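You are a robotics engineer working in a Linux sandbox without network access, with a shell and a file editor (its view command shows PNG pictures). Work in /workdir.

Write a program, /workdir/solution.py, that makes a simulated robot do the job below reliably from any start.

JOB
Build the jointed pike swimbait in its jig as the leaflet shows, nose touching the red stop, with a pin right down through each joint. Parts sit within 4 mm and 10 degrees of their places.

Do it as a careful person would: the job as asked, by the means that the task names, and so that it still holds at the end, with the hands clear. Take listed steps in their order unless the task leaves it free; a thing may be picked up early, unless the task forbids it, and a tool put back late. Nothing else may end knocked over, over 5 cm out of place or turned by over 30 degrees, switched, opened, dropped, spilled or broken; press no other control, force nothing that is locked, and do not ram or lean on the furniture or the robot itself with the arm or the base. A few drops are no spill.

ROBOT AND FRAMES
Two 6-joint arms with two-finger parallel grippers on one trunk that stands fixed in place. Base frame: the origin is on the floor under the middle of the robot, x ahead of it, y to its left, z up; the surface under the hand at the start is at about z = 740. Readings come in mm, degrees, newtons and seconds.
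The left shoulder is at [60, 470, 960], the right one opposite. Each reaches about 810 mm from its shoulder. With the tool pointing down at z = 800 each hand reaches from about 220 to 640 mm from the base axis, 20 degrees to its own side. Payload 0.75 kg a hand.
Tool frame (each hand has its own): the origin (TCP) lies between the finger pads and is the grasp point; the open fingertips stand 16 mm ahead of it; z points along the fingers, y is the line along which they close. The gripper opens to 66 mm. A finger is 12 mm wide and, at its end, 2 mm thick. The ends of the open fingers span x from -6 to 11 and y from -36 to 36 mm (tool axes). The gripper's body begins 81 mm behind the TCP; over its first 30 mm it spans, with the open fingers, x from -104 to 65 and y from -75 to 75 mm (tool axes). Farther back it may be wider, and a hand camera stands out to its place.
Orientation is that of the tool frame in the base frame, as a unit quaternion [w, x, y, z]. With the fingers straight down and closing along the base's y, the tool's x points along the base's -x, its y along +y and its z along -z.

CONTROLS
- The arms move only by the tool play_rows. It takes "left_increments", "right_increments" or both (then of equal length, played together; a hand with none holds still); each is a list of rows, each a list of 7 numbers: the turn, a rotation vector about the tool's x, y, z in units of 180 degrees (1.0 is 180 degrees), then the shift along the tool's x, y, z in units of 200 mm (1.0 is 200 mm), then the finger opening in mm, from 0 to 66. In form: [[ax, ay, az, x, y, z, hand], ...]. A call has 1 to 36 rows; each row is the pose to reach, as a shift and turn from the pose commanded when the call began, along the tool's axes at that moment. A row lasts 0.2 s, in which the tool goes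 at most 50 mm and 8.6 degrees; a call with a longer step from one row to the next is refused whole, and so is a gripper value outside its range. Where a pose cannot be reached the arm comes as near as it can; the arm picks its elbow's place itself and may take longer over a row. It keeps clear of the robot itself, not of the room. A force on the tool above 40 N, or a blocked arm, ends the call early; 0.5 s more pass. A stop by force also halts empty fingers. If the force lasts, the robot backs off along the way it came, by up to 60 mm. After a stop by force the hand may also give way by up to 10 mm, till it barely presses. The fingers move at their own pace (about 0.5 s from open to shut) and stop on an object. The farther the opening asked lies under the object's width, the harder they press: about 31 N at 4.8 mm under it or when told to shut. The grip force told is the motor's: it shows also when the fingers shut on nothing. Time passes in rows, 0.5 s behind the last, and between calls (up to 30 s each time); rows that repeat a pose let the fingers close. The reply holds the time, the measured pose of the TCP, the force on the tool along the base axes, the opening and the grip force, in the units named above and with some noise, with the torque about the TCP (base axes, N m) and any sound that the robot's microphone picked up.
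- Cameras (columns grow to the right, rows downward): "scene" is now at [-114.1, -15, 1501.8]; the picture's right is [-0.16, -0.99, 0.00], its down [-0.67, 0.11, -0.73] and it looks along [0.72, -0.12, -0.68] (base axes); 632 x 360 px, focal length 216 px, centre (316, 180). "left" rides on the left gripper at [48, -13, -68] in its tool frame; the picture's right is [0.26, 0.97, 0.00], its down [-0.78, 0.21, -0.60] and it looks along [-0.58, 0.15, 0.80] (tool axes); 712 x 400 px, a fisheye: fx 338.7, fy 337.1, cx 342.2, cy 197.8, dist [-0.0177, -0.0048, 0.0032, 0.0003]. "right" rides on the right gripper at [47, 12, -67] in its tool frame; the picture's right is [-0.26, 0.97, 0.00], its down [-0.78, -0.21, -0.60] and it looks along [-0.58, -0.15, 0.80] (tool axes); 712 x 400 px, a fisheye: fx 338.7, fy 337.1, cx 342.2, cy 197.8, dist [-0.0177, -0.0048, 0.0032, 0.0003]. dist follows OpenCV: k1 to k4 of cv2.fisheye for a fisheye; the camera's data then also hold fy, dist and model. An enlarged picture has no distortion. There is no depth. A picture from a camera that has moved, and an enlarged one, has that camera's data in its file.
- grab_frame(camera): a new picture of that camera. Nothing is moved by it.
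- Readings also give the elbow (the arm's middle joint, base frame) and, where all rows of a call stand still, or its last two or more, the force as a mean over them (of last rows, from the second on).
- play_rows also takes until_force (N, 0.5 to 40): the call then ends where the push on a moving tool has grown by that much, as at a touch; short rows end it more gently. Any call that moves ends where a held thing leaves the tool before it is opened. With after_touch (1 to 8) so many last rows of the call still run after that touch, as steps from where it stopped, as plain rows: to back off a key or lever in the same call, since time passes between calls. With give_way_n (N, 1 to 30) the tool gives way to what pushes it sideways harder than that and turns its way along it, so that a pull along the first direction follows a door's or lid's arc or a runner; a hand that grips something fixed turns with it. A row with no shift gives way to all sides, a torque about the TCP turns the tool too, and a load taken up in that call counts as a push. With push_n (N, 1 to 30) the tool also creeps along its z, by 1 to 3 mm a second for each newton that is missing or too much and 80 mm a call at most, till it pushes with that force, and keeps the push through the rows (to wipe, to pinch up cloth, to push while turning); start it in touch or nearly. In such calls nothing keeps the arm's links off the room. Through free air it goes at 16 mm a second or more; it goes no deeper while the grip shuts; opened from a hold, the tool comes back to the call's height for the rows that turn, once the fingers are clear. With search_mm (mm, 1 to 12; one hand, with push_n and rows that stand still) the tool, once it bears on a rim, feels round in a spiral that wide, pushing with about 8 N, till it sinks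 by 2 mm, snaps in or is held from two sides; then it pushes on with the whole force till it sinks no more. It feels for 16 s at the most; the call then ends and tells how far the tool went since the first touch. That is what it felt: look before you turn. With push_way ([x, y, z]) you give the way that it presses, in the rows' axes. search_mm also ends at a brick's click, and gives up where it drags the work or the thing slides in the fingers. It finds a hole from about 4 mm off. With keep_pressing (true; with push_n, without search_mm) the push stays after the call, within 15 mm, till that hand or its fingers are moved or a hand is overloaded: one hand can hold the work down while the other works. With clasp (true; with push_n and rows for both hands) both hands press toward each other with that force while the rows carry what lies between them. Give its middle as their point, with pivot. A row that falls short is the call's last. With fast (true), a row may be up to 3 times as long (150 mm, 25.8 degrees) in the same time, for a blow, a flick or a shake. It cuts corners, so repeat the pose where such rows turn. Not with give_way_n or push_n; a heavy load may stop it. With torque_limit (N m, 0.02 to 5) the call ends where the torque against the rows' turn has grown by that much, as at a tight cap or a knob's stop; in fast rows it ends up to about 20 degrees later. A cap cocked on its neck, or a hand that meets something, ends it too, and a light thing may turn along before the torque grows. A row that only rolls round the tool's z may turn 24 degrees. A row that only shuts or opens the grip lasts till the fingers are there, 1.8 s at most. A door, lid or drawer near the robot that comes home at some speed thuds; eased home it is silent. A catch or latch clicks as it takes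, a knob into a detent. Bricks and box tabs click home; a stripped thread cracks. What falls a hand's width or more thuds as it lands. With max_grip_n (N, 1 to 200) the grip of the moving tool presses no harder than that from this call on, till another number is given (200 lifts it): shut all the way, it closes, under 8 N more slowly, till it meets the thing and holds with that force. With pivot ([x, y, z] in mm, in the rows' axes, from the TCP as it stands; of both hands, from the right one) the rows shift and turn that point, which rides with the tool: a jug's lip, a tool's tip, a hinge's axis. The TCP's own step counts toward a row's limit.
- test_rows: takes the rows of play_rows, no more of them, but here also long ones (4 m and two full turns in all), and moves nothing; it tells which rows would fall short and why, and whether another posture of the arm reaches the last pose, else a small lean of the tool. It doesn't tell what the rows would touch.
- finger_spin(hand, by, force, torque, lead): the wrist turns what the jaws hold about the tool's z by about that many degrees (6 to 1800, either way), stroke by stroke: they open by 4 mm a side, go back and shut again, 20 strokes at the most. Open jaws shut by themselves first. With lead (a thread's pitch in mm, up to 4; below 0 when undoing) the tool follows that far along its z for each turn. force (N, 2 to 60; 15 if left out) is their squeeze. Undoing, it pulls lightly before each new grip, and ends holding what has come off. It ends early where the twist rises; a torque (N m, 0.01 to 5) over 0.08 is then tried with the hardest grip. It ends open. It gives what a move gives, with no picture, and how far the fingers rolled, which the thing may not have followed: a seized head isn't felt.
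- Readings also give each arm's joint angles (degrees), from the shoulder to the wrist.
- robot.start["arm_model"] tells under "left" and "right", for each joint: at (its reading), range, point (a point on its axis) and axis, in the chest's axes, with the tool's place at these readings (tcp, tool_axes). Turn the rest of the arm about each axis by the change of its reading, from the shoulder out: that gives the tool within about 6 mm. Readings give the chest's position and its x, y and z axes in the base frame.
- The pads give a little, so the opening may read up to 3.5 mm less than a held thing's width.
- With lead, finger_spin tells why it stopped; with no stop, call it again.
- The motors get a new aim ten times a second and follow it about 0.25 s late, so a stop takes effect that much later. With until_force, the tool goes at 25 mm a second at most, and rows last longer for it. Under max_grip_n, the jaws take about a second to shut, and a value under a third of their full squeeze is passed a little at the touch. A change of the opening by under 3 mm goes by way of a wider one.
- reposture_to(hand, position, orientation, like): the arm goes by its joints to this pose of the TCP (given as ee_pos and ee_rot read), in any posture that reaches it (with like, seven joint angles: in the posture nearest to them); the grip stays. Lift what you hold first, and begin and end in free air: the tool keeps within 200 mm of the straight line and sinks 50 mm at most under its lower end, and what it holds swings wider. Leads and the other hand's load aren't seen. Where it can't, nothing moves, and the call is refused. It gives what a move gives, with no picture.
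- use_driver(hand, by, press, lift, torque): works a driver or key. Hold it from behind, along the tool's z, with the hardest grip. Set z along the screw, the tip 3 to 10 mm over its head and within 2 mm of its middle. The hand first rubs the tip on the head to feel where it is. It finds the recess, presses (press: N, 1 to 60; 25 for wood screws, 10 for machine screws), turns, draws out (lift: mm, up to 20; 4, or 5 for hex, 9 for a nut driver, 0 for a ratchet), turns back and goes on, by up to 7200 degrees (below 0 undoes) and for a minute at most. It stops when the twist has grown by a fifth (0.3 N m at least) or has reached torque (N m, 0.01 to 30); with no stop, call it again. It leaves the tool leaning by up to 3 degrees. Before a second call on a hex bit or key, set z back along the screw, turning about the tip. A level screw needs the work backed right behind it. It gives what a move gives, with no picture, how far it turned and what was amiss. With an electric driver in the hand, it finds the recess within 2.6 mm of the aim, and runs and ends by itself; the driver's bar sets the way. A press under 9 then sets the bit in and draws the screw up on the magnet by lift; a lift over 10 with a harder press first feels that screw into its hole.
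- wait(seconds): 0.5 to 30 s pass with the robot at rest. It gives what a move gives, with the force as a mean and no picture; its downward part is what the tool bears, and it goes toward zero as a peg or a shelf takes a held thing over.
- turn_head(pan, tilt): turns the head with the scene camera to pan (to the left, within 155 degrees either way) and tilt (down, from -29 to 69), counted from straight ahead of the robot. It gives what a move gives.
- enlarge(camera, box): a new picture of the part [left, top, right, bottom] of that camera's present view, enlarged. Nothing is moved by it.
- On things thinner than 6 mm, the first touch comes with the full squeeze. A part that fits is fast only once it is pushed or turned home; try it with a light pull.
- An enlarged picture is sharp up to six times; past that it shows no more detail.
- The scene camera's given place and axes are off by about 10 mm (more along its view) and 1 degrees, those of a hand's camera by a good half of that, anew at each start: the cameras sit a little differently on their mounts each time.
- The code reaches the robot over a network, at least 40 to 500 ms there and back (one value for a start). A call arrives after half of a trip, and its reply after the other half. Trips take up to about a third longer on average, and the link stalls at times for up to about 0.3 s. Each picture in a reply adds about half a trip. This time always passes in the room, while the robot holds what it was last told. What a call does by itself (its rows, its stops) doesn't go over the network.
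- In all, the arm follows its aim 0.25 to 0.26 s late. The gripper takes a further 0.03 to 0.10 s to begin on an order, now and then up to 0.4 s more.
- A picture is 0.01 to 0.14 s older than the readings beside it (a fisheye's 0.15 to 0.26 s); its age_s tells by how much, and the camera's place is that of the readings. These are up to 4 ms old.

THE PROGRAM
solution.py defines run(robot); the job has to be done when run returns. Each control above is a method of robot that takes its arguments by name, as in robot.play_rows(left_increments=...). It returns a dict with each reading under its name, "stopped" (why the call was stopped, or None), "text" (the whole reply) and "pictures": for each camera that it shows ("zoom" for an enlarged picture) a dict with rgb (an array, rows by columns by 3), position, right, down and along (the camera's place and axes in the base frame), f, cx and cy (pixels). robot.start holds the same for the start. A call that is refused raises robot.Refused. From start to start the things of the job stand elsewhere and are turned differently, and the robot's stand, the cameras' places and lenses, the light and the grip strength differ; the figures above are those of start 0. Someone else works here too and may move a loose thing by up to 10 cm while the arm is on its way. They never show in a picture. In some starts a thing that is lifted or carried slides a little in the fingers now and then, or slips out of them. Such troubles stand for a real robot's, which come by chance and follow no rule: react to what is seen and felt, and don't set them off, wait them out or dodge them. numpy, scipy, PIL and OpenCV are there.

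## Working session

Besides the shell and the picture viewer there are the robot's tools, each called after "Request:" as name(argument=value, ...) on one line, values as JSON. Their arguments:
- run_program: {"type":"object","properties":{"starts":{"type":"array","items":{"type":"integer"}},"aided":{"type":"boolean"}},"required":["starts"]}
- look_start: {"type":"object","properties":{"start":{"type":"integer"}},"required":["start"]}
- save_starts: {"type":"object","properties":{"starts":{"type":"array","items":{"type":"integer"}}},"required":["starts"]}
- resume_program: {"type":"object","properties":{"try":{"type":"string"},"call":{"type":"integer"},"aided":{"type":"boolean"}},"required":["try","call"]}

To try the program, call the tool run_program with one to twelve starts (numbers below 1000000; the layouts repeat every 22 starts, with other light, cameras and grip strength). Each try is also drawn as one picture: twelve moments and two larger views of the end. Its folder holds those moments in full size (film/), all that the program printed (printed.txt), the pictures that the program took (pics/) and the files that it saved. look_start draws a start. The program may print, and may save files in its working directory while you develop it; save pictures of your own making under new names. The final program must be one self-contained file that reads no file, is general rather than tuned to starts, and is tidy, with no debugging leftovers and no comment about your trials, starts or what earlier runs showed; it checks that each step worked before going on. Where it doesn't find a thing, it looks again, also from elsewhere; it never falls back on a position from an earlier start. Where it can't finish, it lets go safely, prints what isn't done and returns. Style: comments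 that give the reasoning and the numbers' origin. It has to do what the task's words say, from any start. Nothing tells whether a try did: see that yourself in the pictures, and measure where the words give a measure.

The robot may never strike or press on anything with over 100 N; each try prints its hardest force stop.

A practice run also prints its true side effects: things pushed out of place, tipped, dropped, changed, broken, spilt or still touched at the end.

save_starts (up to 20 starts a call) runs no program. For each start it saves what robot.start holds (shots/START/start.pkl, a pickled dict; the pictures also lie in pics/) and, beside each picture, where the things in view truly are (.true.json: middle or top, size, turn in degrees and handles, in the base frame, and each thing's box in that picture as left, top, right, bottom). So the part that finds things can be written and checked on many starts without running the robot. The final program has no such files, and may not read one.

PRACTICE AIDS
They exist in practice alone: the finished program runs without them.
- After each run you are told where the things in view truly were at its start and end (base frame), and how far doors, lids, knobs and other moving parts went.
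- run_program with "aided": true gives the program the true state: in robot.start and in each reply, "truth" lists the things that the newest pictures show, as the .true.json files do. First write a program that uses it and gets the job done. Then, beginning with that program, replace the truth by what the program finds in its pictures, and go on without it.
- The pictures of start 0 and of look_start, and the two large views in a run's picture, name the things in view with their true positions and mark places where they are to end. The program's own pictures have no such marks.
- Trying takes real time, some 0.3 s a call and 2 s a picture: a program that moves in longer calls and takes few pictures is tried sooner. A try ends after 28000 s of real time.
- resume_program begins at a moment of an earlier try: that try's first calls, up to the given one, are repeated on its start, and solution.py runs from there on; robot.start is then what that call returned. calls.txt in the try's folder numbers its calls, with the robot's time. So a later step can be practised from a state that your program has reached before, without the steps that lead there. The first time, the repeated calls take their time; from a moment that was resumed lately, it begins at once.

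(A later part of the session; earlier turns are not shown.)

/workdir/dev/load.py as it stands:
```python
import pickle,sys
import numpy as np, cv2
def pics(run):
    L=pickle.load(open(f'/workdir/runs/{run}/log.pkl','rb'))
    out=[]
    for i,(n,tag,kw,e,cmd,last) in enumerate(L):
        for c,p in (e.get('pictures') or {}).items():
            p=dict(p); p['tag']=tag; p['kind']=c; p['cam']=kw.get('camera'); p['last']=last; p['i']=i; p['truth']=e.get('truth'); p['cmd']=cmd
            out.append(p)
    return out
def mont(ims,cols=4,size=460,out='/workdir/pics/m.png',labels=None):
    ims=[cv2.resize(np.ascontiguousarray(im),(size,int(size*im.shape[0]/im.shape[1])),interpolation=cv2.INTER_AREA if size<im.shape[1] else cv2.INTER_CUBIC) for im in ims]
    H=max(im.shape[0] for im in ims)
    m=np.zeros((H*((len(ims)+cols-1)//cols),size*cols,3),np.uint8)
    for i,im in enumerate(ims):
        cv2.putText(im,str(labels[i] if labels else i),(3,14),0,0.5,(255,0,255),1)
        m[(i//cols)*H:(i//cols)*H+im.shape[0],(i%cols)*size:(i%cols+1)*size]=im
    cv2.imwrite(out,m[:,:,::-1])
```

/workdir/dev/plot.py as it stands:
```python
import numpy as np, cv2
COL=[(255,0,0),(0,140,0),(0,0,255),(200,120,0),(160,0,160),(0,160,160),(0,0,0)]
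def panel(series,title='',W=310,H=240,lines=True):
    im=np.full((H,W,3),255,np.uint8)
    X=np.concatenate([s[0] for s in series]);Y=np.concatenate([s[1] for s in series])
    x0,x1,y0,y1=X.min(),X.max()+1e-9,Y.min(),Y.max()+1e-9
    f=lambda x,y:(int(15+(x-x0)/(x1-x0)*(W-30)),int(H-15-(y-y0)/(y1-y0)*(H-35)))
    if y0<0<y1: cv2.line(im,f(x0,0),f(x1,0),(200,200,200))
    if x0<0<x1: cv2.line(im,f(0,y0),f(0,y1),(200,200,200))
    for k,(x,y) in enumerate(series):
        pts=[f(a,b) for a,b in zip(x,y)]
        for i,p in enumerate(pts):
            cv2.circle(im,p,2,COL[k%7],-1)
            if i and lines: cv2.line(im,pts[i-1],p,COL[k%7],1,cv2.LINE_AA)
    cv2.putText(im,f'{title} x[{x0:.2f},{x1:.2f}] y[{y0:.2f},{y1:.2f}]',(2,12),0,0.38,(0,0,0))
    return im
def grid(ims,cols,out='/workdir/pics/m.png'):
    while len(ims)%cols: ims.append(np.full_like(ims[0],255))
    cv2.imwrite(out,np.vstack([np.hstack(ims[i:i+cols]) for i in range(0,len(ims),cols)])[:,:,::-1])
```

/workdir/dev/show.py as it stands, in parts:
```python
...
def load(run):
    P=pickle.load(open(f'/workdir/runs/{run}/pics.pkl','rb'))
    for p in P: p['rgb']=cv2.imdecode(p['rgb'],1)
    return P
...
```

```bash
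cd /workdir; cat src/e_arm.py; tail -n 12 runs/037_start144/calls.txt | cut -c1-260; grep -l "out of reach" runs/03[4-7]*/log.txt
```

```text
# ---------------------------------------------------------------------------------------------
# The arms: their geometry, where they truly are, and how to bring soft joints to a pose.
# ---------------------------------------------------------------------------------------------

DOWN = np.diag([-1.0, 1.0, -1.0])
OPEN = 66.0
TOUCH = 4.5  # N; in free air the joints' friction alone reads up to 3
PADS = np.array([2.5, 0, 11])  # where the fingers hold small things, in the tool's frame

# The hand as balls [x, y, z, radius] in the tool's frame; a finger's y counts from its inner face.
FINGER_BALLS = np.array(
    [[x, y, z, radius] for z, xs, y, radius in (
        (15, (-1.7, 2.6, 7), 0.6, 1), (10, (-2.7, 2.6, 7), 2.2, 2), (4, (-4, 1.5, 7), 4, 3.2), (-4, (-5, 7), 6.4, 4.6),
        (-14, (-7, 7), 9.3, 6.5), (-26, (-9, 9), 13, 9), (-42, (-11, 15), 16, 12), (-62, (-10, 10), 16, 13))
     for x in xs])
BODY_BALLS = np.array(
    [[x, y, -91, 16] for x in (-7, 7) for y in (-60, -36, -12, 12, 36, 60)]  # the fingers' rail
    + [[50, y, -76, 17] for y in (-12, 12)]  # the camera
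    + [[-78, y, -120, 27] for y in (-10, 10)] + [[-42, 0, -120, 20]]  # the mount on the other side
    + [[0, 0, -125, 33], [0, 0, -165, 40], [0, 0, -200, 45]], float)  # motor and wrist


class Trouble(Exception):
    """A step has not worked out; the message says what was seen."""


class Link:
    """Calls the robot and keeps its newest readings."""

    def __init__(self, robot):
        self.robot, self.readings = robot, dict(robot.start)

    def call(self, control, **arguments):
        reply = getattr(self.robot, control)(**arguments)
        self.readings.update(reply)
        return reply

    def picture(self, camera, box=None):
        reply = self.call('enlarge', camera=camera, box=box) if box else self.call('grab_frame', camera=camera)
        return next(iter(reply['pictures'].values()))


class Arm:
    # Link lengths and joint ranges from robot.start['arm_model']; the upper arm has a kink at its end.
    UPPER, FORE, HAND, KINK = 305.9, 299.6, 199.7, 11.31
    FLANGE = turn(Y, -90) @ DOWN
    # The elbow is kept from straightening and the wrist from passing through its straight posture.
    LOWEST = np.array([-175, -104, 24, -150, 8, -175])
    HIGHEST = np.array([175, 70, 178, 150, 126, 175])
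    # Friction, measured by turning each joint to and fro: a joint stops PLAY degrees short of its
    # command. The arm's weight adds SAG degrees for each degree that the shoulder leans forward.
    PLAY, SAG = np.array([0.28, 0.79, 0.45, 0.17, 0.12, 0.26]), np.array([0, -0.015, 0.005, 0, -0.007, 0])
    # What makes the hand lie off its reading: offsets of the six joints, a shift of the shoulder
    # against the frame that the scene camera set up, a turn of the hand, and a rest that holds nearby.
    NEARBY = slack(1.5, 0.35)
    FIRST_DOUBT = block_diag(np.diag(np.radians([1.5, 1, 1, 2.5, 2.5, 2.5]) ** 2), slack([20, 20, 6], 0.7), NEARBY)

    def __init__(self, link, side):
        self.link, self.side = link, side
        self.outward = 1 if side == 'left' else -1
        self.shoulder = np.array([60, 470 * self.outward, 960.0])
        self.command, self.opening = self.reading, OPEN
        self.errors, self.doubt = np.zeros(18), self.FIRST_DOUBT
        self.last_fix = self.joints(self.reading)
        # In free air a joint's command leads it by bias + taken, where taken lies within the play.
        self.bias, self.taken, self.landings = np.zeros(6), np.zeros(6), 0
        self.lens = View(link.robot.start['pictures'][side])
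        self.mount = inverse(self.reading) @ self.lens.pose
        self.held, self.grasp = None, None  # the thing in the fingers, and how it is held
        self.setbacks = 0  # the troubles since it was taken

    # ----- geometry

    def chain(self, angles):
        """For joint angles: a point on each joint's axis, the axes, and the tool's pose."""
        base = turn(Z, angles[..., 0])
        upper = base @ turn(Y, angles[..., 1] + self.KINK - 90)
        fore = base @ turn(Y, angles[..., 1] + angles[..., 2] - 90)
        rolled = fore @ turn(X, angles[..., 3])
        bent = rolled @ turn(Y, angles[..., 4])
        tool = bent @ turn(X, angles[..., 5]) @ self.FLANGE
        elbow = self.shoulder + self.UPPER * upper[..., 0]
        wrist = elbow + self.FORE * fore[..., 0]
        points = np.stack(np.broadcast_arrays(self.shoulder, self.shoulder, elbow, wrist, wrist, wrist), -2)
        axes = np.stack([base[..., 2], base[..., 1], base[..., 1], fore[..., 0], rolled[..., 1], bent[..., 0]], -2)
        return points, axes, pose(wrist + self.HAND * tool[..., 2], tool)

    def joints(self, tool):
        """The joint angles for a pose; if it is too far, the elbow comes out straight."""
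        wrist = place_of(tool) - self.HAND * tool[..., :3, 2] - self.shoulder
        reach = np.clip(norm(wrist), 60, self.UPPER + self.FORE - 0.01)
        heading = np.degrees(np.arctan2(wrist[..., 1], wrist[..., 0]))
        rise = np.degrees(np.arcsin(unit(wrist)[..., 2])
                          + np.arccos((self.UPPER ** 2 + reach ** 2 - self.FORE ** 2) / (2 * self.UPPER * reach)))
        bend = np.degrees(np.arccos((reach ** 2 - self.UPPER ** 2 - self.FORE ** 2) / (2 * self.UPPER * self.FORE)))
        rest = turn(Y, rise - bend) @ turn(Z, -heading) @ axes_of(tool) @ self.FLANGE.T
        hand = np.degrees([np.arctan2(rest[..., 1, 0], -rest[..., 2, 0]), np.arccos(np.clip(rest[..., 0, 0], -1, 1)),
                           np.arctan2(rest[..., 0, 1], rest[..., 0, 2])])
        return np.stack([heading, 90 - self.KINK - rise, bend + self.KINK, *hand], -1)

    def freedom(self, angles):
        """The degrees that are left to the nearest end of a joint's range."""
        return np.minimum(angles - self.LOWEST, self.HIGHEST - angles).min(-1)

    def balls(self, tool, opening, forearm=False):
        """The centres and radii of balls that fill the hand at a pose or at a stack of poses."""
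        fingers = [(FINGER_BALLS + [0, opening / 2, 0, 0]) * [1, side, 1, 1] for side in (-1, 1)]
        hand = np.vstack([*fingers, BODY_BALLS])
        centres, radii = carry(tool, hand[:, :3]), hand[:, 3]
        if forearm:
            elbow, wrist = np.split(self.chain(self.joints(tool))[0][..., 2:4, :], 2, -2)
            centres = np.concatenate([centres, wrist + np.linspace(0.15, 1, 6)[:, None] * (elbow - wrist)], -2)
            radii = np.r_[radii, np.full(6, 45)]
        return centres, radii

    # ----- where the hand truly is

    @property
    def reading(self):
        w, x, y, z = self.link.readings[self.side + '_ee_rot']
        return pose(self.link.readings[self.side + '_ee_pos'], Rotation.from_quat([x, y, z, w]).as_matrix())

    @property
    def width(self):
        return self.link.readings[self.side + '_width']

    @property
    def push(self):
        """How hard the tool presses down, in N."""
        return self.link.readings[self.side + '_wrist_force'][2]

    @property
    def tool(self):
        return self.truth_of(self.reading)

    def effect(self, angles):
        """The tool's twist for each of the 18 errors, and the share of the nearby one that holds here."""
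        points, axes, tool = self.chain(angles)
        effect = np.zeros(angles.shape[:-1] + (6, 18))
        swings = np.cross(axes, place_of(tool)[..., None, :] - points)
        effect[..., :6] = np.swapaxes(np.concatenate([swings, axes], -1), -1, -2)
        effect[..., :3, 6:9], effect[..., 3:, 9:12], effect[..., 12:] = np.eye(3), axes_of(tool), np.eye(6)
        share = np.exp(-norm((angles - self.last_fix) / [30, 40, 60, 60, 60, 120]))
        return effect, np.where(np.arange(18) < 12, 1, share[..., None])

    def offset(self, reading):
        effect, kept = self.effect(self.joints(reading))
        return (effect @ (kept * self.errors)[..., None])[..., 0]

    def truth_of(self, reading):
        return twisted(reading, self.offset(reading), place_of(reading))

    def reading_for(self, tool, rounds=4):
        reading = tool
        for _ in range(rounds):
            reading = twisted(tool, -self.offset(reading), place_of(tool))
        return reading

    def expected(self):
        """The errors and their covariance as they hold here, and how they move the camera."""
        effect, kept = self.effect(self.joints(self.reading))
        doubt = self.doubt * np.outer(kept, kept)
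        doubt[12:, 12:] += (1 - kept[-1] ** 2) * self.NEARBY + slack(0.3, 0.1)
        doubt[6:8, 6:8] += 0.3 ** 2 * np.eye(2)  # the board is loose and may creep
        lever = axes_of(self.tool) @ place_of(self.mount)
        effect[:3] += np.cross(effect[3:].T, lever).T
        return kept * self.errors, doubt, effect

    def learn(self, view):
        """Kalman step: takes over where a fit has found the camera, for a view just taken."""
        errors, doubt, effect = self.expected()
        before = effect @ doubt @ effect.T
        gain = doubt @ effect.T @ np.linalg.inv(before)
        self.errors = errors + gain @ twist_between(self.tool @ self.mount, view.pose)
        self.doubt = doubt - gain @ (before - view.doubt) @ gain.T
        self.last_fix = self.joints(self.reading)
        self.follow()

    def is_placed(self):
        """Whether the camera's place is known to a few mm here."""
        _, doubt, effect = self.expected()
        return np.trace((effect @ doubt @ effect.T)[:3, :3]) < 4 ** 2

    @property
    def grip(self):
        """The held thing's pose in the tool's frame."""
        return inverse(self.grasp.pose)

    def regard(self, tool):
        """Notes that the held thing was seen where it is, while the tool was at a pose."""
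        self.grasp = self.grasp._replace(pose=inverse(self.held.pose) @ tool)

    def follow(self):
        if self.held:
            self.held.pose = self.tool @ self.grip

    # ----- the camera

    def fingers(self, tool, width=None):
        return [Thing(shape, tool @ pose([0, side * (width or self.width) / 2, 0])) for side, shape in FINGERS.items()]

    def look(self, point=None, width=None):
        """A new picture, if a point is given of a field so many mm wide round it."""
        self.lens.pose = self.tool @ self.mount
        view = View(self.link.picture(self.side, None if point is None else self.lens.box_round(point, width)))
        _, doubt, effect = self.expected()
        view.pose, view.doubt = self.tool @ self.mount, effect @ doubt @ effect.T
        view.riders = [(finger.shape, finger.pose) for finger in self.fingers(inverse(self.mount))]
        self.follow()
        return view

    def find_mount(self, view):
        """The camera sits some mm off its given place. The open fingers in its picture tell where."""
        given, fingers, tips = self.mount, self.fingers(np.eye(4)), np.array([2.5, 0, 8])
        view.riders, tries = [], []
        for back in (-12, -6, 0, 6, 12):
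            view.pose = shifted(given, back * unit(place_of(given)))
            for _ in range(2):
                view.pose = shifted(view.pose, tips - carry(slide(view, fingers, 15)[0], tips))
            fit([view], fingers, {view: (given, slack(6, 0.4))}, 4)
            tries.append((min(view.match(finger)[0] for finger in fingers), view.pose))
        score, mount = max(tries, key=lambda found: found[0])
        if score > 0.5:
            self.mount = mount
        return score > 0.5

    # ----- moving

    def play(self, commands, hold=0, **options):
        """Plays commanded poses, with steps put in where a row would be too long."""
        steps = []
        for goal in commands:
            last = steps[-1] if steps else self.command
            count = int(max(norm(place_of(goal) - place_of(last)) / 48, angle_between(goal, last) / 8.4)) + 1
            steps.extend(between(last, goal, np.arange(1, count + 1) / count))
        steps += steps[-1:] * hold
        for change in np.diff(self.joints(np.array([self.command, *steps])), axis=0):
            self.taken = np.clip(self.taken + change, -self.PLAY, self.PLAY)
        while steps:
            # A row's turn is counted from the call's start and must stay under half a turn.
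            batch = list(itertools.takewhile(lambda step: angle_between(step, self.command) < 160, steps[:36]))
            relative = inverse(self.command) @ np.array(batch)
            rows = np.c_[rotation_vector(relative) / np.pi, place_of(relative) / 200, np.full(len(batch), self.opening)]
            reply = self.link.call('play_rows', **{self.side + '_increments': rows.tolist()}, **options)
            self.command, steps = batch[-1], steps[len(batch):]
            self.follow()
            if reply['stopped'] or 'out of reach' in reply['text']:
                self.command = self.reading
                raise Trouble(f"the {self.side} arm was stopped ({reply['stopped'] or 'out of reach'})")

    def play_joints(self, angles, **options):
        self.play(self.chain(np.clip(angles, self.LOWEST - 6, self.HIGHEST - 0.3))[2], **options)

    def sweep(self, angles):
        """Moves through rows of joint angles in free air, each command ahead by the sag and the play."""
        change = np.diff(angles, axis=0, prepend=[self.joints(self.reading)])
        self.play_joints(angles + self.SAG * angles[:, 1:2] + self.PLAY * np.clip(change / 0.1, -1, 1), hold=1)
        self.bias, self.landings = self.joints(self.command) - self.joints(self.reading) - self.taken, 0

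    def turn_joints(self, changes, **options):
        """Turns the joints on from where they are. One that has to turn back first crosses its play."""
        angles = self.joints(self.reading)
        # A command that is farther ahead than friction explains is pressing on something: ease that off.
        free = self.bias + self.taken
        ahead = np.clip(self.joints(self.command) - angles, free - 1, free + 1)
        crossing = np.where(abs(changes[-1]) > self.PLAY / 6, np.sign(changes[-1]) * self.PLAY - self.taken, 0)
        self.play_joints(angles + ahead + crossing + changes, **options)

    def glide(self, goal, step=8.0, **options):
        """Moves the tool straight to a true pose near by."""
        start, goal = self.reading, self.reading_for(goal)
        count = int(max(norm(place_of(goal) - place_of(start)) / step, angle_between(start, goal) / 4)) + 1
        angles = self.joints(between(start, goal, np.arange(1, count + 1) / count))
        self.turn_joints(angles - self.joints(start), **options)

    def nudge(self, shift, point):
        """Shifts a point of the tool by a few mm, with the least turning of the joints that stick most."""
        points, axes, tool = self.chain(self.joints(self.reading))
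        levers = np.radians(np.cross(axes, carry(tool, point) - points))
        ease = levers * np.array([1, 0.4, 1, 0.5, 1, 0.1])[:, None]
        self.turn_joints((ease @ np.linalg.solve(levers.T @ ease, shift))[None])

    def miss(self, goal, point):
        return carry(goal, point) - carry(self.tool, point)

    def settle(self, goal, point=PADS, within=1.0, height=1.5, tries=8):
        """Brings a point of the tool to its place. Each move ends some tenths of a mm off by chance,
        but a joint at rest stays put: so it corrects by a part of the miss till one try is good."""
        if self.freedom(self.joints(self.reading_for(goal))) < -4:
            raise Trouble(f'the {self.side} arm does not reach')
        for _ in range(tries):
            miss = self.miss(goal, point)
            if norm(miss) > 6 or angle_between(goal, self.tool) > 2:
                self.glide(goal)
            elif norm(miss[:2]) > within or abs(miss[2]) > height:
                self.nudge(miss * np.where(abs(miss) > 1.5, 0.8, 0.5), point)
            else:
                return
        if norm(self.miss(goal, point)) > 6:
            raise Trouble(f'the {self.side} hand stays {norm(self.miss(goal, point)):.0f} mm off its goal')

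    def across_play(self, way, share=1.0):
        """The command that takes up the joints' play for going a way, so that the tool sets off straight."""
        change = self.joints(shifted(self.reading, 5 * way)) - self.joints(self.reading)
        crossing = np.where(abs(change) > self.PLAY / 4, np.sign(change) * self.PLAY - self.taken, 0)
        return self.chain(self.joints(self.command) + share * crossing)[2]

    def outward_at(self, tool):
        return unit((place_of(tool) - self.shoulder) * [1, 1, 0])

    def land(self, goal, point, within, tries=8):
        """Comes down on a pose, ready to go on downward, and goes round again till a point of the tool
        is near enough. The slant takes every joint across its play; it lies where nothing can be touched."""
        slant = 12 * np.cross(Z, self.outward_at(goal)) - 5 * self.outward_at(goal)
        path = np.outer([0, 1, 1, 0.5, 0, 0, 0], slant) + np.outer([28, 40, 40, 28, 16, 6, 0], Z)
        # The waist has no part in going down: backed into the middle of its play, it can't creep on.
        back = np.radians(0.8 * self.PLAY[0]) * np.cross(Z, place_of(goal) - self.shoulder)
        for _ in range(tries):
            # The height scatters most, so it stops short and sinks the rest of the way by the readings.
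            reading = self.reading_for(shifted(goal, (4 if self.landings else 8) * Z))
            angles = self.joints(reading)
            if self.freedom(angles) < -3:
                raise Trouble(f'the {self.side} arm does not reach')
            taken = np.clip(angles - self.joints(shifted(reading, path[1])), -self.PLAY, self.PLAY)
            command = self.chain(angles + self.bias + taken)[2]
            rise = shifted(self.across_play(Z), np.outer([0, 6, 22], Z))
            self.play([*rise, *shifted(command, path), shifted(command, back)])
            self.landings += 1
            self.bias = self.bias + (angles - self.joints(self.reading)) / min(self.landings, 3)
            if norm(self.miss(goal, point)[:2]) < within + 0.5:
                self.sink(goal, point, step=5)
                if norm(self.miss(goal, point)[:2]) < within:
                    return True
        return False

    def sink(self, goal, point=PADS, force=TOUCH, step=3.0):
        """Goes on straight down till a point of the tool is at its goal's height; True if it got there.
        It gives up at a touch, which shows as force and as lag: about 1 mm for each N.
        A hand that presses also drifts outward, and 8 mm of that would roll the fish over."""
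        command = self.across_play(-Z, 0.8)
        lead, start = (place_of(self.reading) - place_of(command))[2], self.miss(goal, point)
        for count in range(20):
            miss = self.miss(goal, point)
            lag = (place_of(self.reading) - place_of(command))[2] - lead
            drift = norm(miss[:2]) - norm(start[:2])
            # While it feels nothing, lag and drift come from joints that set off late.
            patience = 1 if self.push > 2.8 else 2
            if count and (self.push > force or lag > patience * (force + 3) or drift > patience * 2.5):
                return False
            if miss[2] > -1.2:
                return True
            # In free air too it drifts outward, by 0.08 mm for each mm that it sinks.
            way = 0.5 * miss * [1, 1, 0] - min(-miss[2], step) * (Z + 0.08 * self.outward_at(goal))
            self.play(shifted(command, np.outer([0.5, 1], way)))
            command = self.command
        return False

    def draw_out(self, way, length):
        """Pulls the held part out of its socket; True if it came. A hand that is held back swings inward,
        which locks the part harder. So it goes by short steps, aimed a little outward."""
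        start = self.tool
        for _ in range(10):
            risen = -self.miss(start, PADS) @ way
            if risen > length or self.push < -11:  # with more, the board would come along
                break
            self.glide(shifted(start, (risen + 6) * way + 2 * self.outward_at(start)), step=3)
        return -self.miss(start, PADS) @ way > length

    def relax(self):
        """Stops pressing, so that the hand doesn't jump when it lets go."""
        self.play_joints((self.joints(self.reading) + self.bias)[None])
        self.taken = np.zeros(6)

    def set_fingers(self, opening, force=200):
        self.opening = float(np.clip(opening, 0, OPEN))
        self.play([self.command], hold=1, max_grip_n=force)
700 1511.7 s play_rows
701 1513.9 s play_rows
702 1514.2 s grab_frame
703 1514.8 s enlarge
704 1515.5 s enlarge
705 1522.0 s play_rows
706 1528.3 s play_rows
707 1530.9 s play_rows
708 1533.5 s play_rows
709 1534.6 s play_rows
710 1535.9 s play_rows
711 1540.0 s play_rows
runs/037_start144/log.txt
```

```bash
cd /workdir; ls runs/037_start144 | head -30; ls runs/037_start144/film | head -20; cat dev/dbg.py | head -150; cat runs/037_start144/printed.txt | tail -20
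```

```text
calls.txt
film
film.png
log.txt
moves.pkl
pics
pics.pkl
printed.txt
solution.py
state_0.pkl
state_140.pkl
state_170.pkl
state_217.pkl
state_23.pkl
state_254.pkl
state_301.pkl
state_344.pkl
state_351.pkl
state_375.pkl
state_396.pkl
state_489.pkl
state_50.pkl
state_521.pkl
state_579.pkl
state_705.pkl
state_706.pkl
state_707.pkl
state_711.pkl
state_86.pkl
00_0s.png
01_70s.png
02_110s.png
03_171s.png
04_243s.png
05_376s.png
06_519s.png
07_759s.png
08_893s.png
09_1122s.png
10_1314s.png
11_1540s.png
# ===== development trailer =====
import pickle, traceback, base64, zlib, os, time as _time, io as _io
np.set_printoptions(precision=1, suppress=True, linewidth=200)
class DBG: calls=0; job=None; n=0; pics=[]; out=None; resume=None; stop=None; verbose=False; truth={}
def note(*a):
    print('%4d %6.1f'%(DBG.calls,DBG.job.link.readings['time']),*a,file=DBG.out,flush=True)
def _b(P):
    if DBG.job.room is None: return place_of(P)
    P=inverse(DBG.job.room.bench.pose)@P; return '%s r%s'%(place_of(P),np.degrees(rotation_vector(P)))
def _name(t):
    return next((k for k,v in DBG.job.room.parts.items() if v is t),'?')
_call=Link.call
def call(self,control,**k):
    r=_call(self,control,**k); DBG.calls+=1
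    for t in r.get('truth') or []:
        if 'yaw' in t: DBG.truth[t['name']+(str(int((t['centre'][1]+2000)//22)) if 'pin' in t['name'] else '')]=t
    if r.get('stopped') or 'sound' in r.get('text','') or 'heard' in r.get('text',''): note('REPLY',control,r.get('stopped'),[l for l in r['text'].splitlines() if not l.startswith(('left_','right_','chest','head','time'))])
    return r
Link.call=call
_picture=Link.picture
def picture(self,camera,box=None):
    p=_picture(self,camera,box); DBG.pics.append(dict(p,rgb=cv2.imencode('.png',np.asarray(p['rgb'],np.uint8))[1],cam=camera,call=DBG.calls,truth=self.readings.get('truth'))); return p
Link.picture=picture
_vinit=View.__init__
def vinit(self,p): _vinit(self,p); self.index=len(DBG.pics)-1
View.__init__=vinit
def keep(view,tag):
    room=DBG.job.room
    if view.index>=0: DBG.pics[view.index].update(pose=view.pose,tag=tag,bench=room.bench.pose,parts={k:t.pose for k,t in room.parts.items()},riders=[at for _,at in view.riders],doubt=view.doubt)
def wrap(cls,name,before=None,after=None):
    f=getattr(cls,name)
    def g(self,*a,**k):
        m=before(self,*a,**k) if before else None
        r=f(self,*a,**k)
        if after: after(self,r,m,*a,**k)
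        return r
    setattr(cls,name,g)
def _F(a): return 'F%s w%.1f g%.0f'%(np.array(a.link.readings[a.side+'_wrist_force']),a.width,a.link.readings[a.side+'_grasp_force'])
def _held(a): return (' held '+_b(a.held.pose)) if a.held else ''
def _miss(a,goal,point=(2.5,0,11)): return (carry(a.tool,point)-carry(goal,point))@axes_of(DBG.job.room.bench.pose)
wrap(Arm,'settle',lambda s,*a,**k:DBG.calls,lambda s,r,m,goal,point=(2.5,0,11),*a,**k:note('settle',s.side[0],r,DBG.calls-m,'miss',_miss(s,goal,point),_F(s)))
wrap(Arm,'land',lambda s,*a,**k:DBG.calls,lambda s,r,m,goal,point,*a,**k:note('land',s.side[0],r,DBG.calls-m,'miss',_miss(s,goal,point),_F(s)))
wrap(Arm,'glide',None,lambda s,r,m,goal,*a,**k:note('   glide',s.side[0],'miss',_miss(s,goal),_F(s),_held(s)))
wrap(Arm,'sink',lambda s,*a,**k:DBG.calls,lambda s,r,m,goal,point=PADS,*a,**k:note('sink',s.side[0],r,DBG.calls-m,'miss',_miss(s,goal,point),_F(s)))
wrap(Arm,'set_fingers',None,lambda s,r,m,*a,**k:note('fingers',s.side[0],_F(s)))
wrap(Arm,'find_mount',None,lambda s,r,m,*a,**k:note('mount',s.side[0],r,place_of(s.mount)))
wrap(Hands,'travel',None,lambda s,r,m,a,goal:note('travel',a.side[0],_b(goal),'miss',_miss(a,goal),'q',a.joints(a.reading).round(),_F(a)))
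wrap(Hands,'align',lambda s,v,*a,**k:v.pose,lambda s,r,m,v,reach,*a,**k:(note('   align pic',v.index,'reach %.0f score %.2f'%(reach,r),'moved',twist_between(m,v.pose,[0,0,120])*[1,1,1,57,57,57]),keep(v,'align')))
wrap(Hands,'track',lambda s,v,p,*a,**k:p.pose,lambda s,r,m,vs,p,*a,**k:(note('track',_name(p),'pics',[v.index for v in vs],'%.2f'%r,_b(p.pose),'moved',twist_between(m,p.pose,p.pivot)*[1,1,1,57,57,57]),[keep(v,'track') for v in vs]))
wrap(Hands,'survey',None,lambda s,r,m,*a,**k:note('survey',*['%s %s;'%(n,_b(s.room.parts[n].pose)) for n in SEGMENTS if n in s.room.parts]))
wrap(Hands,'identify',None,lambda s,r,m,vs,spot,names:(note('identify',[v.index for v in vs],_b(pose(spot))[:22],'%.2f'%r[0],r[1],'centre',carry(inverse(s.room.bench.pose),r[2].centre),'yaw %.0f tilt %.0f'%(np.degrees(np.arctan2(*(inverse(s.room.bench.pose)@r[2].pose)[1::-1,0])),angle_of(r[2].pose[:3,2],Z))),[(keep(v,'identify'),DBG.pics[v.index]['parts'].update({r[1]:r[2].pose})) for v in vs]))
wrap(Hands,'find',lambda s,n:(note('FIND',n),_all(n))[0],lambda s,r,m,n:(note('FOUND',n,carry(inverse(s.room.bench.pose),s.room.parts[n].centre)),_all(n)))
def _all(n):
    T=DBG.truth; j=T.get('swimbait jig')
    if j: note('TRUE',*['%s %s y%.0f t%.0f;'%(k.replace('pike ','')[:9],np.array([j['centre'][1]+129-t['centre'][1],t['centre'][0]-j['centre'][0],t['centre'][2]-769]).round(1),(t['yaw']-j['yaw']+180)%360-180,t['tilt']) for k,t in T.items() if kind_of(n) in k and (('fin' in n)==('fin' in k))])
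wrap(Hands,'take',lambda s,n,arm,g,tool,*a,**k:note('take',n,arm.side,'at',g.point,'tilt %.0f'%angle_of(tool[:3,2],-Z),'camera','up' if tool[2,0]>0 else 'down'),lambda s,r,m,*a,**k:r or note('NOT TAKEN'))
wrap(Hands,'measure_grip',lambda s,a,vs:a.held.pose,lambda s,r,m,a,vs:(note('grip',_name(a.held),'pics',[v.index for v in vs],'%.2f'%r,'moved (tool axes)',(twist_between(m,a.held.pose,a.grasp.point).reshape(2,3)@axes_of(a.tool)).ravel()*[1,1,1,57,57,57]),[keep(v,'grip') for v in vs]))
wrap(Job,'slide',None,lambda s,r,m,n,a,p:note('HOME',n,'misfit %.1f'%(s.misfit(n) if n in SEGMENTS[1:] else 0),*[_b(s.room.parts[k].pose) for k in s.built if k in SEGMENTS]))
_review=Job.review
def review(s,vs,*o):
    _review(s,vs,*o); DBG.views=vs; [keep(v,'review') for v in vs]; S=[s.room.parts[k] for k in s.built if k in SEGMENTS]
    if S and not o: note('review',[v.index for v in vs],'%.2f'%match(vs,S,s.room.things),*['%s'%s.on_bench(k,SHAPES[k].centre) for k in s.built if k in SEGMENTS],'nose %.1f'%s.nose_gap())
Job.review=review
def _sighted(s,r,m,name,arm,*a,**k):
    vs=DBG.views; B=axes_of(s.room.bench.pose)
    note('SIGHT',name,r,[v.index for v in vs],'tip',s.tip_of(name)@B,'axis',np.degrees(arm.held.pose[:3,2]@B)[:2],'host',_b(s.room.parts[s.host_of(name)].pose),['%.2f'%v.match(t,s.room.things)[0] for t in (arm.held,s.room.parts[s.host_of(name)]) for v in vs]); [keep(v,'sight') for v in vs]
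wrap(Job,'proud',None,lambda s,r,m,n,vs:(note('PROUD',n,r if r is None else round(r,1),[v.index for v in vs],'%.2f'%match(vs,[s.room.parts[n]],s.room.things),_b(s.room.parts[n].pose)),[keep(v,'proud') for v in vs]))
wrap(Job,'press',lambda s,n:note('PRESS',n))
wrap(Job,'true_up',lambda s,n,**k:note('TRUE_UP',n,k))
wrap(Job,'inspect',None,lambda s,r,m:_truth())
wrap(Job,'finish',lambda s:checkpoint(s,'finish'))
wrap(Arm,'draw_out',lambda s,*a,**k:DBG.calls,lambda s,r,m,*a,**k:note('draw_out',r,DBG.calls-m,_F(s)))
wrap(Job,'sight',None,_sighted)
wrap(Arm,'play',None,lambda s,r,m,*a,**k:DBG.verbose and note('        play',s.side[0],_F(s)))
DBG.moves=[]
def _played(s,r,m,*a,**k):
    R=s.link.readings; DBG.moves.append(dict(call=DBG.calls,side=s.side,c0=m[0],r0=m[1],c=s.joints(s.command),r=s.joints(s.reading),taken=s.taken,bias=s.bias,tool=s.tool,F=R[s.side+'_wrist_force'],M=R[s.side+'_torque']))
wrap(Arm,'play',lambda s,*a,**k:(s.joints(s.command),s.joints(s.reading)),_played)
wrap(Arm,'nudge',lambda s,sh,p,*a,**k:carry(s.tool,p),lambda s,r,m,sh,p,*a,**k:DBG.verbose and note('      nudge',sh,'got',carry(s.tool,p)-m,_F(s)))
DBG.drop=(); DBG.dropped=set(); DBG.spread=25
_fetch=Hands.fetch
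def fetch(s,name,goal):
    arm=_fetch(s,name,goal)
    if name in DBG.drop and name not in DBG.dropped:
        DBG.dropped.add(name); rng=np.random.default_rng([int(abs(10*s.link.robot.start['left_ee_pos'][0])),int(abs(10*s.link.robot.start['right_ee_pos'][1])),len(s.built)])
        off=rng.uniform(-1,1,3)*[DBG.spread,DBG.spread,0]+[0,0,rng.uniform(5,30)]
        if name in HOLDERS and rng.random()<.5: off[2]=-8
        arm.glide(shifted(arm.tool,off)); note('DROP',name,_b(arm.held.pose))
        arm.set_fingers(arm.width+12); s.link.call('wait',seconds=1); arm.set_fingers(0); s.check_hold(arm)
    return arm
Hands.fetch=fetch
class _P(pickle.Pickler):
    def persistent_id(self,o):
        if isinstance(o,Link): return 'link'
        if o is BENCH: return 'bench'
        if isinstance(o,Shape): return next(('shape '+k for k,v in SHAPES.items() if v is o),None)
        if isinstance(o,type) and o.__name__ in('Job','Arm','Room','Thing','View','Shape','Grasp'): return 'class '+o.__name__
    def reducer_override(self,o):
        if isinstance(o,(Job,Arm,Room,Thing,View,Shape)):
            d=dict(o.__dict__)
            if isinstance(o,View): d.update(rgb=None,pyramid=None,fields={})
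            d.pop('troubles',None)
            return (object.__new__,(type(o),),d)
        return NotImplemented
def checkpoint(job,tag):
    try: f=_io.BytesIO(); _P(f).dump(job); open('state_%d.pkl'%DBG.calls,'wb').write(f.getvalue())
    except Exception as e: tag+=' (not saved: %s)'%e
    note('=== CHECKPOINT',tag)
def _truth():
    T=DBG.truth; j=T.get('swimbait jig')
    if j: note('TRUTH',*['%s %s y%.0f t%.0f;'%(k.replace('pike ','')[:9],np.array([j['centre'][1]+129-t['centre'][1],t['centre'][0]-j['centre'][0],t['centre'][2]-769]).round(1),(t['yaw']-j['yaw']+180)%360-180,t['tilt']) for k,t in T.items() if k.startswith(('pike','hinge','tail','dorsal')) and abs(t['centre'][0]-j['centre'][0])<30])
def _step(s,name):
    checkpoint(s,name+' real %.0f cpu %.0f'%(_time.time()-DBG.t0,_time.process_time())); _truth()
    if DBG.stop==name: raise SystemError('stop')
wrap(Job,'step',_step,None)
_tinit=Trouble.__init__
def tinit(self,*a): _tinit(self,*a); note('TROUBLE',*a)
Trouble.__init__=tinit
def run(robot):
    DBG.out=open('log.txt','w')
    if DBG.resume:
        link=Link(robot)
        class U(pickle.Unpickler):
            def persistent_load(self,k): return link if k=='link' else BENCH if k=='bench' else SHAPES[k[6:]] if k.startswith('shape') else globals()[k[6:]]
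        DBG.calls,blob=DBG.resume; DBG.job=U(_io.BytesIO(zlib.decompress(base64.b64decode(blob)))).load()
    else: DBG.job=Job(robot)
    DBG.job.troubles=(Trouble,robot.Refused)
    for a in DBG.job.arms: a.__dict__.setdefault('landings',0); a.__dict__.setdefault('grasp',None)
    t0=DBG.t0=_time.time()
    try: DBG.job.work()
    except SystemError as e: note('STOP',e); print('STOP',e)
    except Exception: note(traceback.format_exc()); print(traceback.format_exc()[-300:])
    finally:
        checkpoint(DBG.job,'end'); _truth(); note('real %.0f s, %d pictures'%(_time.time()-t0,len(DBG.pics))); pickle.dump(DBG.pics,open('pics.pkl','wb')); pickle.dump(DBG.moves,open('moves.pkl','wb'))
tail fin: the tail fin has slipped out of the right hand
dorsal fin: the dorsal fin has slipped out of the right hand
dorsal fin: no hand can bring the dorsal fin to its place
dorsal fin: the fingers shut to 0.0 mm instead of on the dorsal fin
dorsal fin: the fingers shut to 0.0 mm instead of on the dorsal fin
dorsal fin: no hand can bring the dorsal fin to its place
dorsal fin: no hand can bring the dorsal fin to its place
dorsal fin: the dorsal fin and its hole can't be made out
dorsal fin: no hand can bring the dorsal fin to its place
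dorsal fin: no hand can bring the dorsal fin to its place
dorsal fin: no hand can bring the dorsal fin to its place
dorsal fin: no hand can bring the dorsal fin to its place
dorsal fin: no hand can bring the dorsal fin to its place
Not done: the dorsal fin is not in.
```

```bash
cd /workdir; python3 - <<'E'
import pickle,numpy as np
np.set_printoptions(precision=1,suppress=True,linewidth=200)
M=pickle.load(open('runs/037_start144/moves.pkl','rb'))
for m in M[-6:]: print(m['call'],m['side'],'c0',m['c0'],'r0',m['r0'],'c',m['c'],'r',m['r'],m['tool'][:3,3])
E
sed -n 1,40p dev/t15.py
```

```text
690 right c0 [ 41.7  53.2  40.2  16.8  73.  -51.6] r0 [ 41.4  53.2  40.   16.5  73.6 -51.7] c [ 41.5  53.9  44.6  17.8  68.5 -53.5] r [ 40.8  54.1  42.2  17.3  69.4 -52.9] [505.2  -5.3 867.8]
692 left c0 [ 12.8 -14.2 116.9  -0.2  75.5  12.8] r0 [ 12.9 -13.8 117.3  -1.5  75.3  13.2] c [-63.   34.7  95.   81.4  34.5 127.9] r [-63.2  34.3  95.1  80.4  35.  128.5] [430.2  32.3 869. ]
696 left c0 [-63.   34.7  95.   81.4  34.5 127.9] r0 [-63.2  34.3  95.1  80.4  35.  128.5] c [-70.4  21.3 102.9  72.4  41.4 133.4] r [-70.1  22.1 102.5  72.7  41.3 133.2] [367.7  38.1 932.1]
701 left c0 [-70.4  21.3 102.9  72.4  41.4 133.4] r0 [-70.1  22.1 102.5  72.7  41.3 133.2] c [-70.2  39.9  76.4  62.9  56.6 -43.6] r [-70.   39.8  76.4  62.7  56.9 -42.6] [408.4  -1.4 906.5]
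705 right c0 [ 41.5  53.9  44.6  17.8  68.5 -53.5] r0 [ 40.7  54.2  42.6  17.4  69.1 -53.2] c [ 41.5  51.6  35.7  16.8  77.3 -50.7] r [ 41.4  53.4  35.3  16.8  77.6 -50.8] [498.7  -2.8 909.9]
711 right c0 [48.2 32.1 74.8  5.5 67.  23.7] r0 [48.3 32.  75.   5.3 66.9 23.8] c [-18.8 -19.3 121.7   1.3  77.  -16. ] r [-17.5 -19.9 122.6   2.3  77.4 -17.1] [ 323.5 -530.4  998.3]
"""planner on fins lying flat at random places"""
exec(open('/workdir/dev/base.py').read())
def job_of(path):
    link=Link(FakeRobot())
    class U(pickle.Unpickler):
        def persistent_load(self,k): return link if k=='link' else BENCH if k=='bench' else SHAPES[k[6:]] if k.startswith('shape') else globals()[k[6:]]
        def find_class(self,m,n): return globals()[n] if n in('Grasp','Entry') else super().find_class(m,n)
    return U(open(path,'rb')).load()
def goal_of(J,name):
    kind=kind_of(name); tip=ENTRIES[kind][0]; place=shifted(J.place_for(name),(6 if kind=='pin' else 2)*Z)
    return Station(place@SPINS if kind=='pin' else place,sights=tip-np.outer([1,6,12],Z),lever=15)
if __name__=='__main__':
    name=sys.argv[1]; rng=np.random.default_rng(int(sys.argv[2]))
    J=job_of('/workdir/runs/036_start142/state_%d.pkl'%(477 if name=='dorsal fin' else 361)); room=J.room; shape=SHAPES[name]
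    G=Ground([t for k,t in room.parts.items() if k!=name]+[room.bench]); n=0
    while n<int(sys.argv[3]):
        b=np.array([rng.uniform(120,330),rng.uniform(-110,110),0]); spot=carry(room.bench.pose,b)*[1,1,0]; yaw=rng.uniform(0,360); ax=turn(Z,yaw)@FLANKS[rng.integers(2)]
        h=G.resting(shape,ax[None],spot[None])[0,0]; P=pose(spot+h*Z-ax@shape.centre,ax)
        if np.ptp(G.under(carry(P,shape.few)))>1: continue
        n+=1; room.parts[name]=part=Thing(shape,P); start=J.station_of(name); sp=spare_grasps(name)
        c=[start.rate(room,a,part,sp)[0].min() for a in J.arms]; t0=time.time()
        try: arm,g,tool=J.plan(name,goal_of(J,name)); r='OK '+arm.side
        except Trouble as e: r='--'
        print(b[:2].round(),'z %.0f yaw %.0f'%(h,yaw),'pick',np.round(c,1),r,'%.0fs'%(time.time()-t0),flush=True)
```

View /workdir/runs/037_start144/film/11_1540s.png

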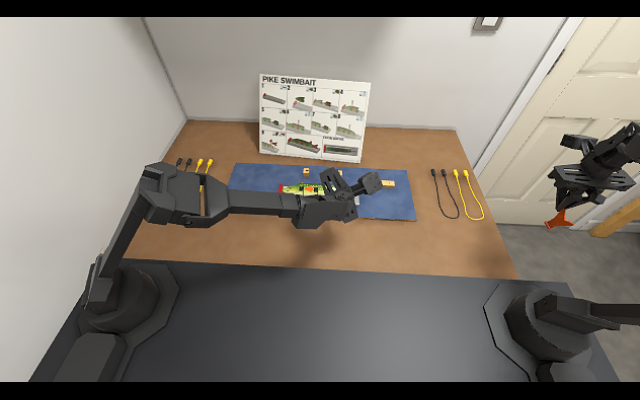

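```bash
cd /workdir; cat dev/t1.py; cat dev/sub.py; cat dev/base.py; grep -h "PROUD" runs/036*/log.txt | awk '{ if ($0 ~ /\[[0-9]+, [0-9]+, [0-9]+, [0-9]+\]/) print }' | sed -E 's/.*PROUD (pin [0-9]|tail fin|dorsal fin) ([^ ]+) \[[^]]*\] ([0-9.]+).*/\1 \2 \3/' | sort | awk '{k=$1" "$2; a[k]=a[k]" "$4} END {for (k in a) print k, a[k]}'
```

```text
exec(open('/workdir/dev/base.py').read())
ims=[];R=[]
for s in map(int,sys.argv[1:]):
    L=pickle.load(open(f'runs/015_start{s}/log.pkl','rb'))
    v=View(L[1]); g=v.pose; t0=time.time(); b=find_bench(v); fix=v.pose@inverse(g)
    T=[t for t in L[0]['truth'] if t['name'].startswith('pike')]
    sh={4:50,14:50,8:-50}.get(s,0)
    toroom=b.pose@inverse(pose([485,175.5+sh,CHANNEL_Z],turn(Z,-90))); G=Ground([b])
    for p,t in zip(L[2:6],T):
        z=View(p); z.pose=fix@z.pose; c=carry(toroom,np.array(t['centre'],float))
        green=colour_mask(z,'head')
        pa=min(patches(green,150),key=lambda q:norm(q-z.pixels(c)).min())
        t0=time.time(); best={k:recognise([z],G,z.on_level(pa.mean(0),BOARD_Z+15),green,k) for k in SEGMENTS}
        k=max(best,key=lambda k:best[k][0]); th=best[k][1]; name=t['name'].split()[1]
        P=inverse(toroom)@best[name][1].pose
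        print(s,name,'OK ' if k==name else 'BAD',' '.join('%.2f'%best[k][0] for k in SEGMENTS),'d',(carry(P,SHAPES[name].centre)-t['centre']).round(0),'yaw %.0f/%.0f tilt %.0f/%.0f'%(np.degrees(np.arctan2(P[1,0],P[0,0])),t['yaw'],angle_of(P[:3,2],Z),t['tilt']),'t %.1f'%(time.time()-t0),flush=True)
def sub(f,a,b):
    f='/workdir/'+f; s=open(f).read(); assert s.count(a)==1,(f,s.count(a),a); open(f,'w').write(s.replace(a,b))
def between(f,a,z,b):
    """replaces from the start of a up to (not including) z"""
    f='/workdir/'+f; s=open(f).read(); assert s.count(a)==1,(f,s.count(a),a); i=s.index(a); j=s.index(z,i+len(a)) if z else len(s); open(f,'w').write(s[:i]+b+s[j:])
import sys, pickle, json, time, os, glob
sys.path.insert(0, '/workdir/dev')
from load import pics, mont
for f in sorted(glob.glob('/workdir/src/[a-z]_*.py')):
    exec(compile(open(f).read(), f, 'exec'))
import plot
np.set_printoptions(precision=2, suppress=True, linewidth=200)
class FakeRobot:
    Refused = RuntimeError
    def __init__(self, s=0): self.start = pickle.load(open(f'/workdir/shots/{s}/start.pkl', 'rb'))
def overlay(view, things, obstacles=(), crop=None, scale=1, margin=25):
    pts = [view.pixels(view.outline(t, [*things, *obstacles])[0]) for t in things]
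    im = view.rgb
    lo = np.zeros(2, int)
    if crop:
        a = np.vstack(pts if crop is True else pts[:crop])
        if len(a) > 3:
            c = (a.min(0)+a.max(0))/2; r = (a.max(0)-a.min(0)).max()/2+margin
            lo = (c-r).astype(int); n = int(2*r)
            im = cv2.warpAffine(im, np.c_[np.eye(2), -lo], (n, n)); scale = 712/n
    im = cv2.resize(im, None, fx=scale, fy=scale, interpolation=cv2.INTER_CUBIC)
    for k, p in enumerate(pts):
        for u, v in (p-lo+0.5)*scale-0.5:
            cv2.circle(im, (int(u*8), int(v*8)), 10, [(255, 0, 255), (0, 255, 255), (255, 255, 0), (255, 0, 0), (0, 255, 0), (255,128,0)][k % 6], -1, cv2.LINE_AA, 3)
    return im
dorsal fin  0.76 0.81 0.73 0.74 0.75 0.77 0.78 0.75 0.76 0.77 0.78 0.82 0.69 0.53 0.54 0.53 0.80 0.66 0.79 0.73 0.74 0.76 0.66 0.76 0.63 0.61 0.64 0.66 0.63 0.66 0.63 0.64 0.66 0.19 0.20
pin 1  0.72 0.73 0.69 0.74 0.68 0.76 0.68 0.70 0.71 0.63 0.67 0.68 0.69 0.69 0.69 0.70 0.70 0.71 0.72 0.66 0.69 0.69 0.70 0.70 0.62 0.66 0.67 0.67 0.68 0.68 0.70 0.72 0.66 0.66 0.65
pin 2  0.67 0.68 0.69 0.71 0.71 0.71 0.72 0.72 0.69 0.69 0.70 0.71 0.71 0.72 0.73 0.74 0.75 0.75 0.78 0.65 0.70 0.72 0.72 0.73 0.73 0.74 0.75 0.76 0.81 0.70 0.72 0.75 0.76 0.67 0.71
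pin 3  0.60 0.61 0.59 0.71 0.78 0.79 0.81 0.67 0.70 0.77 0.67 0.69 0.69 0.71 0.72 0.75 0.76 0.79 0.80 0.81 0.67 0.73 0.75 0.66 0.68 0.74 0.67 0.76 0.68 0.61 0.62 0.62 0.62 0.63 0.62
tail fin  0.63 0.68 0.77 0.49 0.48 0.49 0.71 0.71 0.71 0.76 0.70 0.72 0.72 0.66 0.70 0.73 0.73 0.75 0.64 0.70 0.65 0.74 0.66 0.67 0.68 0.66 0.67 0.67 0.68 0.72 0.67 0.67 0.68 0.68 0.65
```

```bash
cd /workdir; for s in 145 146 147 148 149 150 151; do echo == $s; grep -E "FIND|FOUND|TRUE |identify" runs/037_start$s/log.txt | grep -v "chest\|head\|belly" | head -n 9 | cut -c1-170; done
```

```text
== 145
   8    7.7 identify [4] [-188.3   46.6   -2.3] 0.73 tail centre [-187.    42.2    2.4] yaw 137 tilt 1
 408  650.4 FIND dorsal fin
 408  650.4 TRUE dorsal fi [210.  22.  27.] y-2 t0;
 411  650.4 identify [90] [215.8  63.4 -14.3] r[ 0.66 dorsal fin centre [211.9  42.9   3.2] yaw -4 tilt 92
 417  661.0 identify [92, 94] [199.7  29.7   3.2] r[ 0.28 dorsal fin centre [215.4  18.1  24.4] yaw -156 tilt 118
 417  661.0 identify [94, 92] [198.7  10.5   3.2] r[ 0.40 dorsal fin centre [216.3  11.5   9.7] yaw -93 tilt 93
 417  661.0 FOUND dorsal fin [216.3  11.5   9.7]
 417  661.0 TRUE dorsal fi [210.  22.  27.] y-2 t0;
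 427  682.8 FIND dorsal fin
== 146
   8    8.0 identify [4] [  45.8 -105.    -2.3] 0.79 tail centre [  43.8 -102.3   -8.4] yaw 121 tilt 1
 444  767.8 FIND tail fin
 444  767.8 TRUE tail fin [233. -14.  20.] y-7 t89;
 447  767.8 identify [103] [239.   13.7 -14.3] r[ 0.45 tail fin centre [235.  -14.2  24.3] yaw -24 tilt 91
 453  781.0 identify [105, 107] [226.1 -13.1  32.9] r[ 0.67 tail fin centre [234.  -10.1  20.3] yaw -13 tilt 84
 453  781.0 identify [107, 105] [228.4  -8.4  32.9] r[ 0.46 tail fin centre [231.1  -9.7  18.6] yaw -13 tilt 98
 453  781.0 FOUND tail fin [234.  -10.1  20.3]
 453  781.0 TRUE tail fin [233. -14.  20.] y-7 t89;
 490  871.5 FIND tail fin
== 147
   7    7.5 identify [3] [   2.5 -116.9   -2.3] 0.80 tail centre [  -0.3 -112.9   -7.4] yaw -44 tilt 1
 416  738.1 FIND tail fin
 416  738.1 TRUE tail fin [331. -30.  -5.] y162 t163;
 419  738.1 identify [97] [333.9 -18.9 -14.3] r[ 0.61 tail fin centre [334.6 -21.1 -14.1] yaw 149 tilt 81
 425  749.5 identify [99, 101] [324.8 -20.8 -13.2] r[ 0.17 tail fin centre [323.  -21.7  -7.7] yaw 2 tilt 61
 425  749.5 identify [101, 99] [324.3 -38.6 -13.2] r[ 0.13 tail fin centre [331.2 -39.9  -8.6] yaw 175 tilt 88
 427  758.1 identify [102] [322.4 -13.8 -14.3] r[ 0.52 tail fin centre [334.7 -21.8 -14.1] yaw 148 tilt 94
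 433  768.2 identify [104, 106] [324.9 -20.6 -13.5] r[ 0.15 tail fin centre [321.7 -21.   -6.2] yaw 3 tilt 75
 433  768.2 identify [106, 104] [324.  -38.5 -13.5] r[ 0.12 tail fin centre [332.1 -37.   -7.3] yaw -176 tilt 102
== 148
   8    8.3 identify [4] [-196.1  128.2   -2.3] 0.82 tail centre [-194.7  123.     3.6] yaw -46 tilt 0
 331  658.8 FIND tail fin
 331  658.8 TRUE tail fin [202.  19.  28.] y-2 t7;
 334  658.8 identify [78] [215.4  61.4 -14.3] r[ 0.43 tail fin centre [208.8  19.9  27.3] yaw -114 tilt 86
 340  673.6 identify [80, 82] [224.3  18.5  17.7] r[ 0.21 tail fin centre [208.4  26.9   1.1] yaw -179 tilt 149
 340  673.6 identify [82, 80] [224.1  17.8  17.7] r[ 0.21 tail fin centre [205.7  18.4  22.7] yaw -163 tilt 40
 342  687.1 identify [83] [214.9  60.9 -14.3] r[ 0.43 tail fin centre [204.8  49.4 -14. ] yaw 6 tilt 95
 348  700.3 identify [85, 87] [174.5  30.7 -14.8] r[ 0.25 tail fin centre [189.7  15.3  26.4] yaw 9 tilt 37
 350  709.6 identify [88] [226.1  44.7 -14.3] r[ 0.48 tail fin centre [219.5   8.3  25.5] yaw 100 tilt 84
== 149
   8    7.8 identify [4] [-62.8 -19.7  -2.3] r[ 0.74 tail centre [-63.6 -24.    3.9] yaw 30 tilt 3
 373  574.6 FIND tail fin
 373  574.6 TRUE tail fin [241.  53.  -9.] y-15 t121;
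 376  574.6 identify [79] [243.1  56.  -14.3] r[ 0.44 tail fin centre [241.   47.   -4.7] yaw -11 tilt 115
 382  586.9 identify [81, 83] [244.8  50.3 -10. ] r[ 0.61 tail fin centre [240.4  50.8  -7.3] yaw -11 tilt 58
 382  586.9 identify [83, 81] [244.6  51.2 -10. ] r[ 0.61 tail fin centre [240.4  50.8  -7.3] yaw -11 tilt 58
 382  586.9 FOUND tail fin [240.4  50.8  -7.3]
 382  586.9 TRUE tail fin [241.  53.  -9.] y-15 t121;
 517  809.8 FIND dorsal fin
== 150
   6    8.1 identify [2] [-168.   -61.    -2.3] 0.78 tail centre [-164.7  -68.1    4.2] yaw 23 tilt 1
 410  743.6 FIND dorsal fin
 410  743.6 TRUE dorsal fi [211. -20.  27.] y1 t0;
 413  743.6 identify [90] [278.8  35.7 -14.3] r[ 0.42 dorsal fin centre [275.5  33.1   0.3] yaw -3 tilt 125
 419  756.2 identify [92, 94] [257.8   8.2   1.7] r[ 0.27 dorsal fin centre [272.    6.6  15.3] yaw -69 tilt 78
 419  756.2 identify [94, 92] [275.    2.2   1.7] r[ 0.22 dorsal fin centre [262.7  -0.    2.9] yaw -52 tilt 90
 421  766.2 identify [95] [277.6  35.2 -14.3] r[ 0.33 dorsal fin centre [269.8  -7.6  34.8] yaw -128 tilt 87
 421  766.2 identify [95] [213.9   6.3 -14.3] r[ 0.55 dorsal fin centre [211.3 -19.   25.6] yaw -5 tilt 93
 427  778.8 identify [97, 99] [211.9 -17.3  25.6] r[ 0.23 dorsal fin centre [202.  -13.   20.8] yaw 90 tilt 82
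== 151
   7    8.1 identify [3] [  78.2 -102.4   -2.3] 0.77 tail centre [ 78.6 -96.3  -7.5] yaw -119 tilt 1
 390  659.9 FIND tail fin
 390  659.9 TRUE tail fin [289.   1.  -4.] y178 t89;
 393  659.9 identify [81] [290.   12.3 -14.3] r[ 0.63 tail fin centre [288.8   4.3  -5.2] yaw 179 tilt 96
 399  673.6 identify [83, 85] [282.    7.8 -12.7] r[ 0.61 tail fin centre [290.3   4.7  -3.2] yaw -178 tilt 84
 399  673.6 identify [85, 83] [315.4   5.6 -12.7] r[ 0.46 tail fin centre [290.4   4.7  -3.3] yaw -178 tilt 84
 399  673.6 FOUND tail fin [290.3   4.7  -3.2]
 399  673.6 TRUE tail fin [289.   1.  -4.] y178 t89;
 514  887.9 FIND dorsal fin
```

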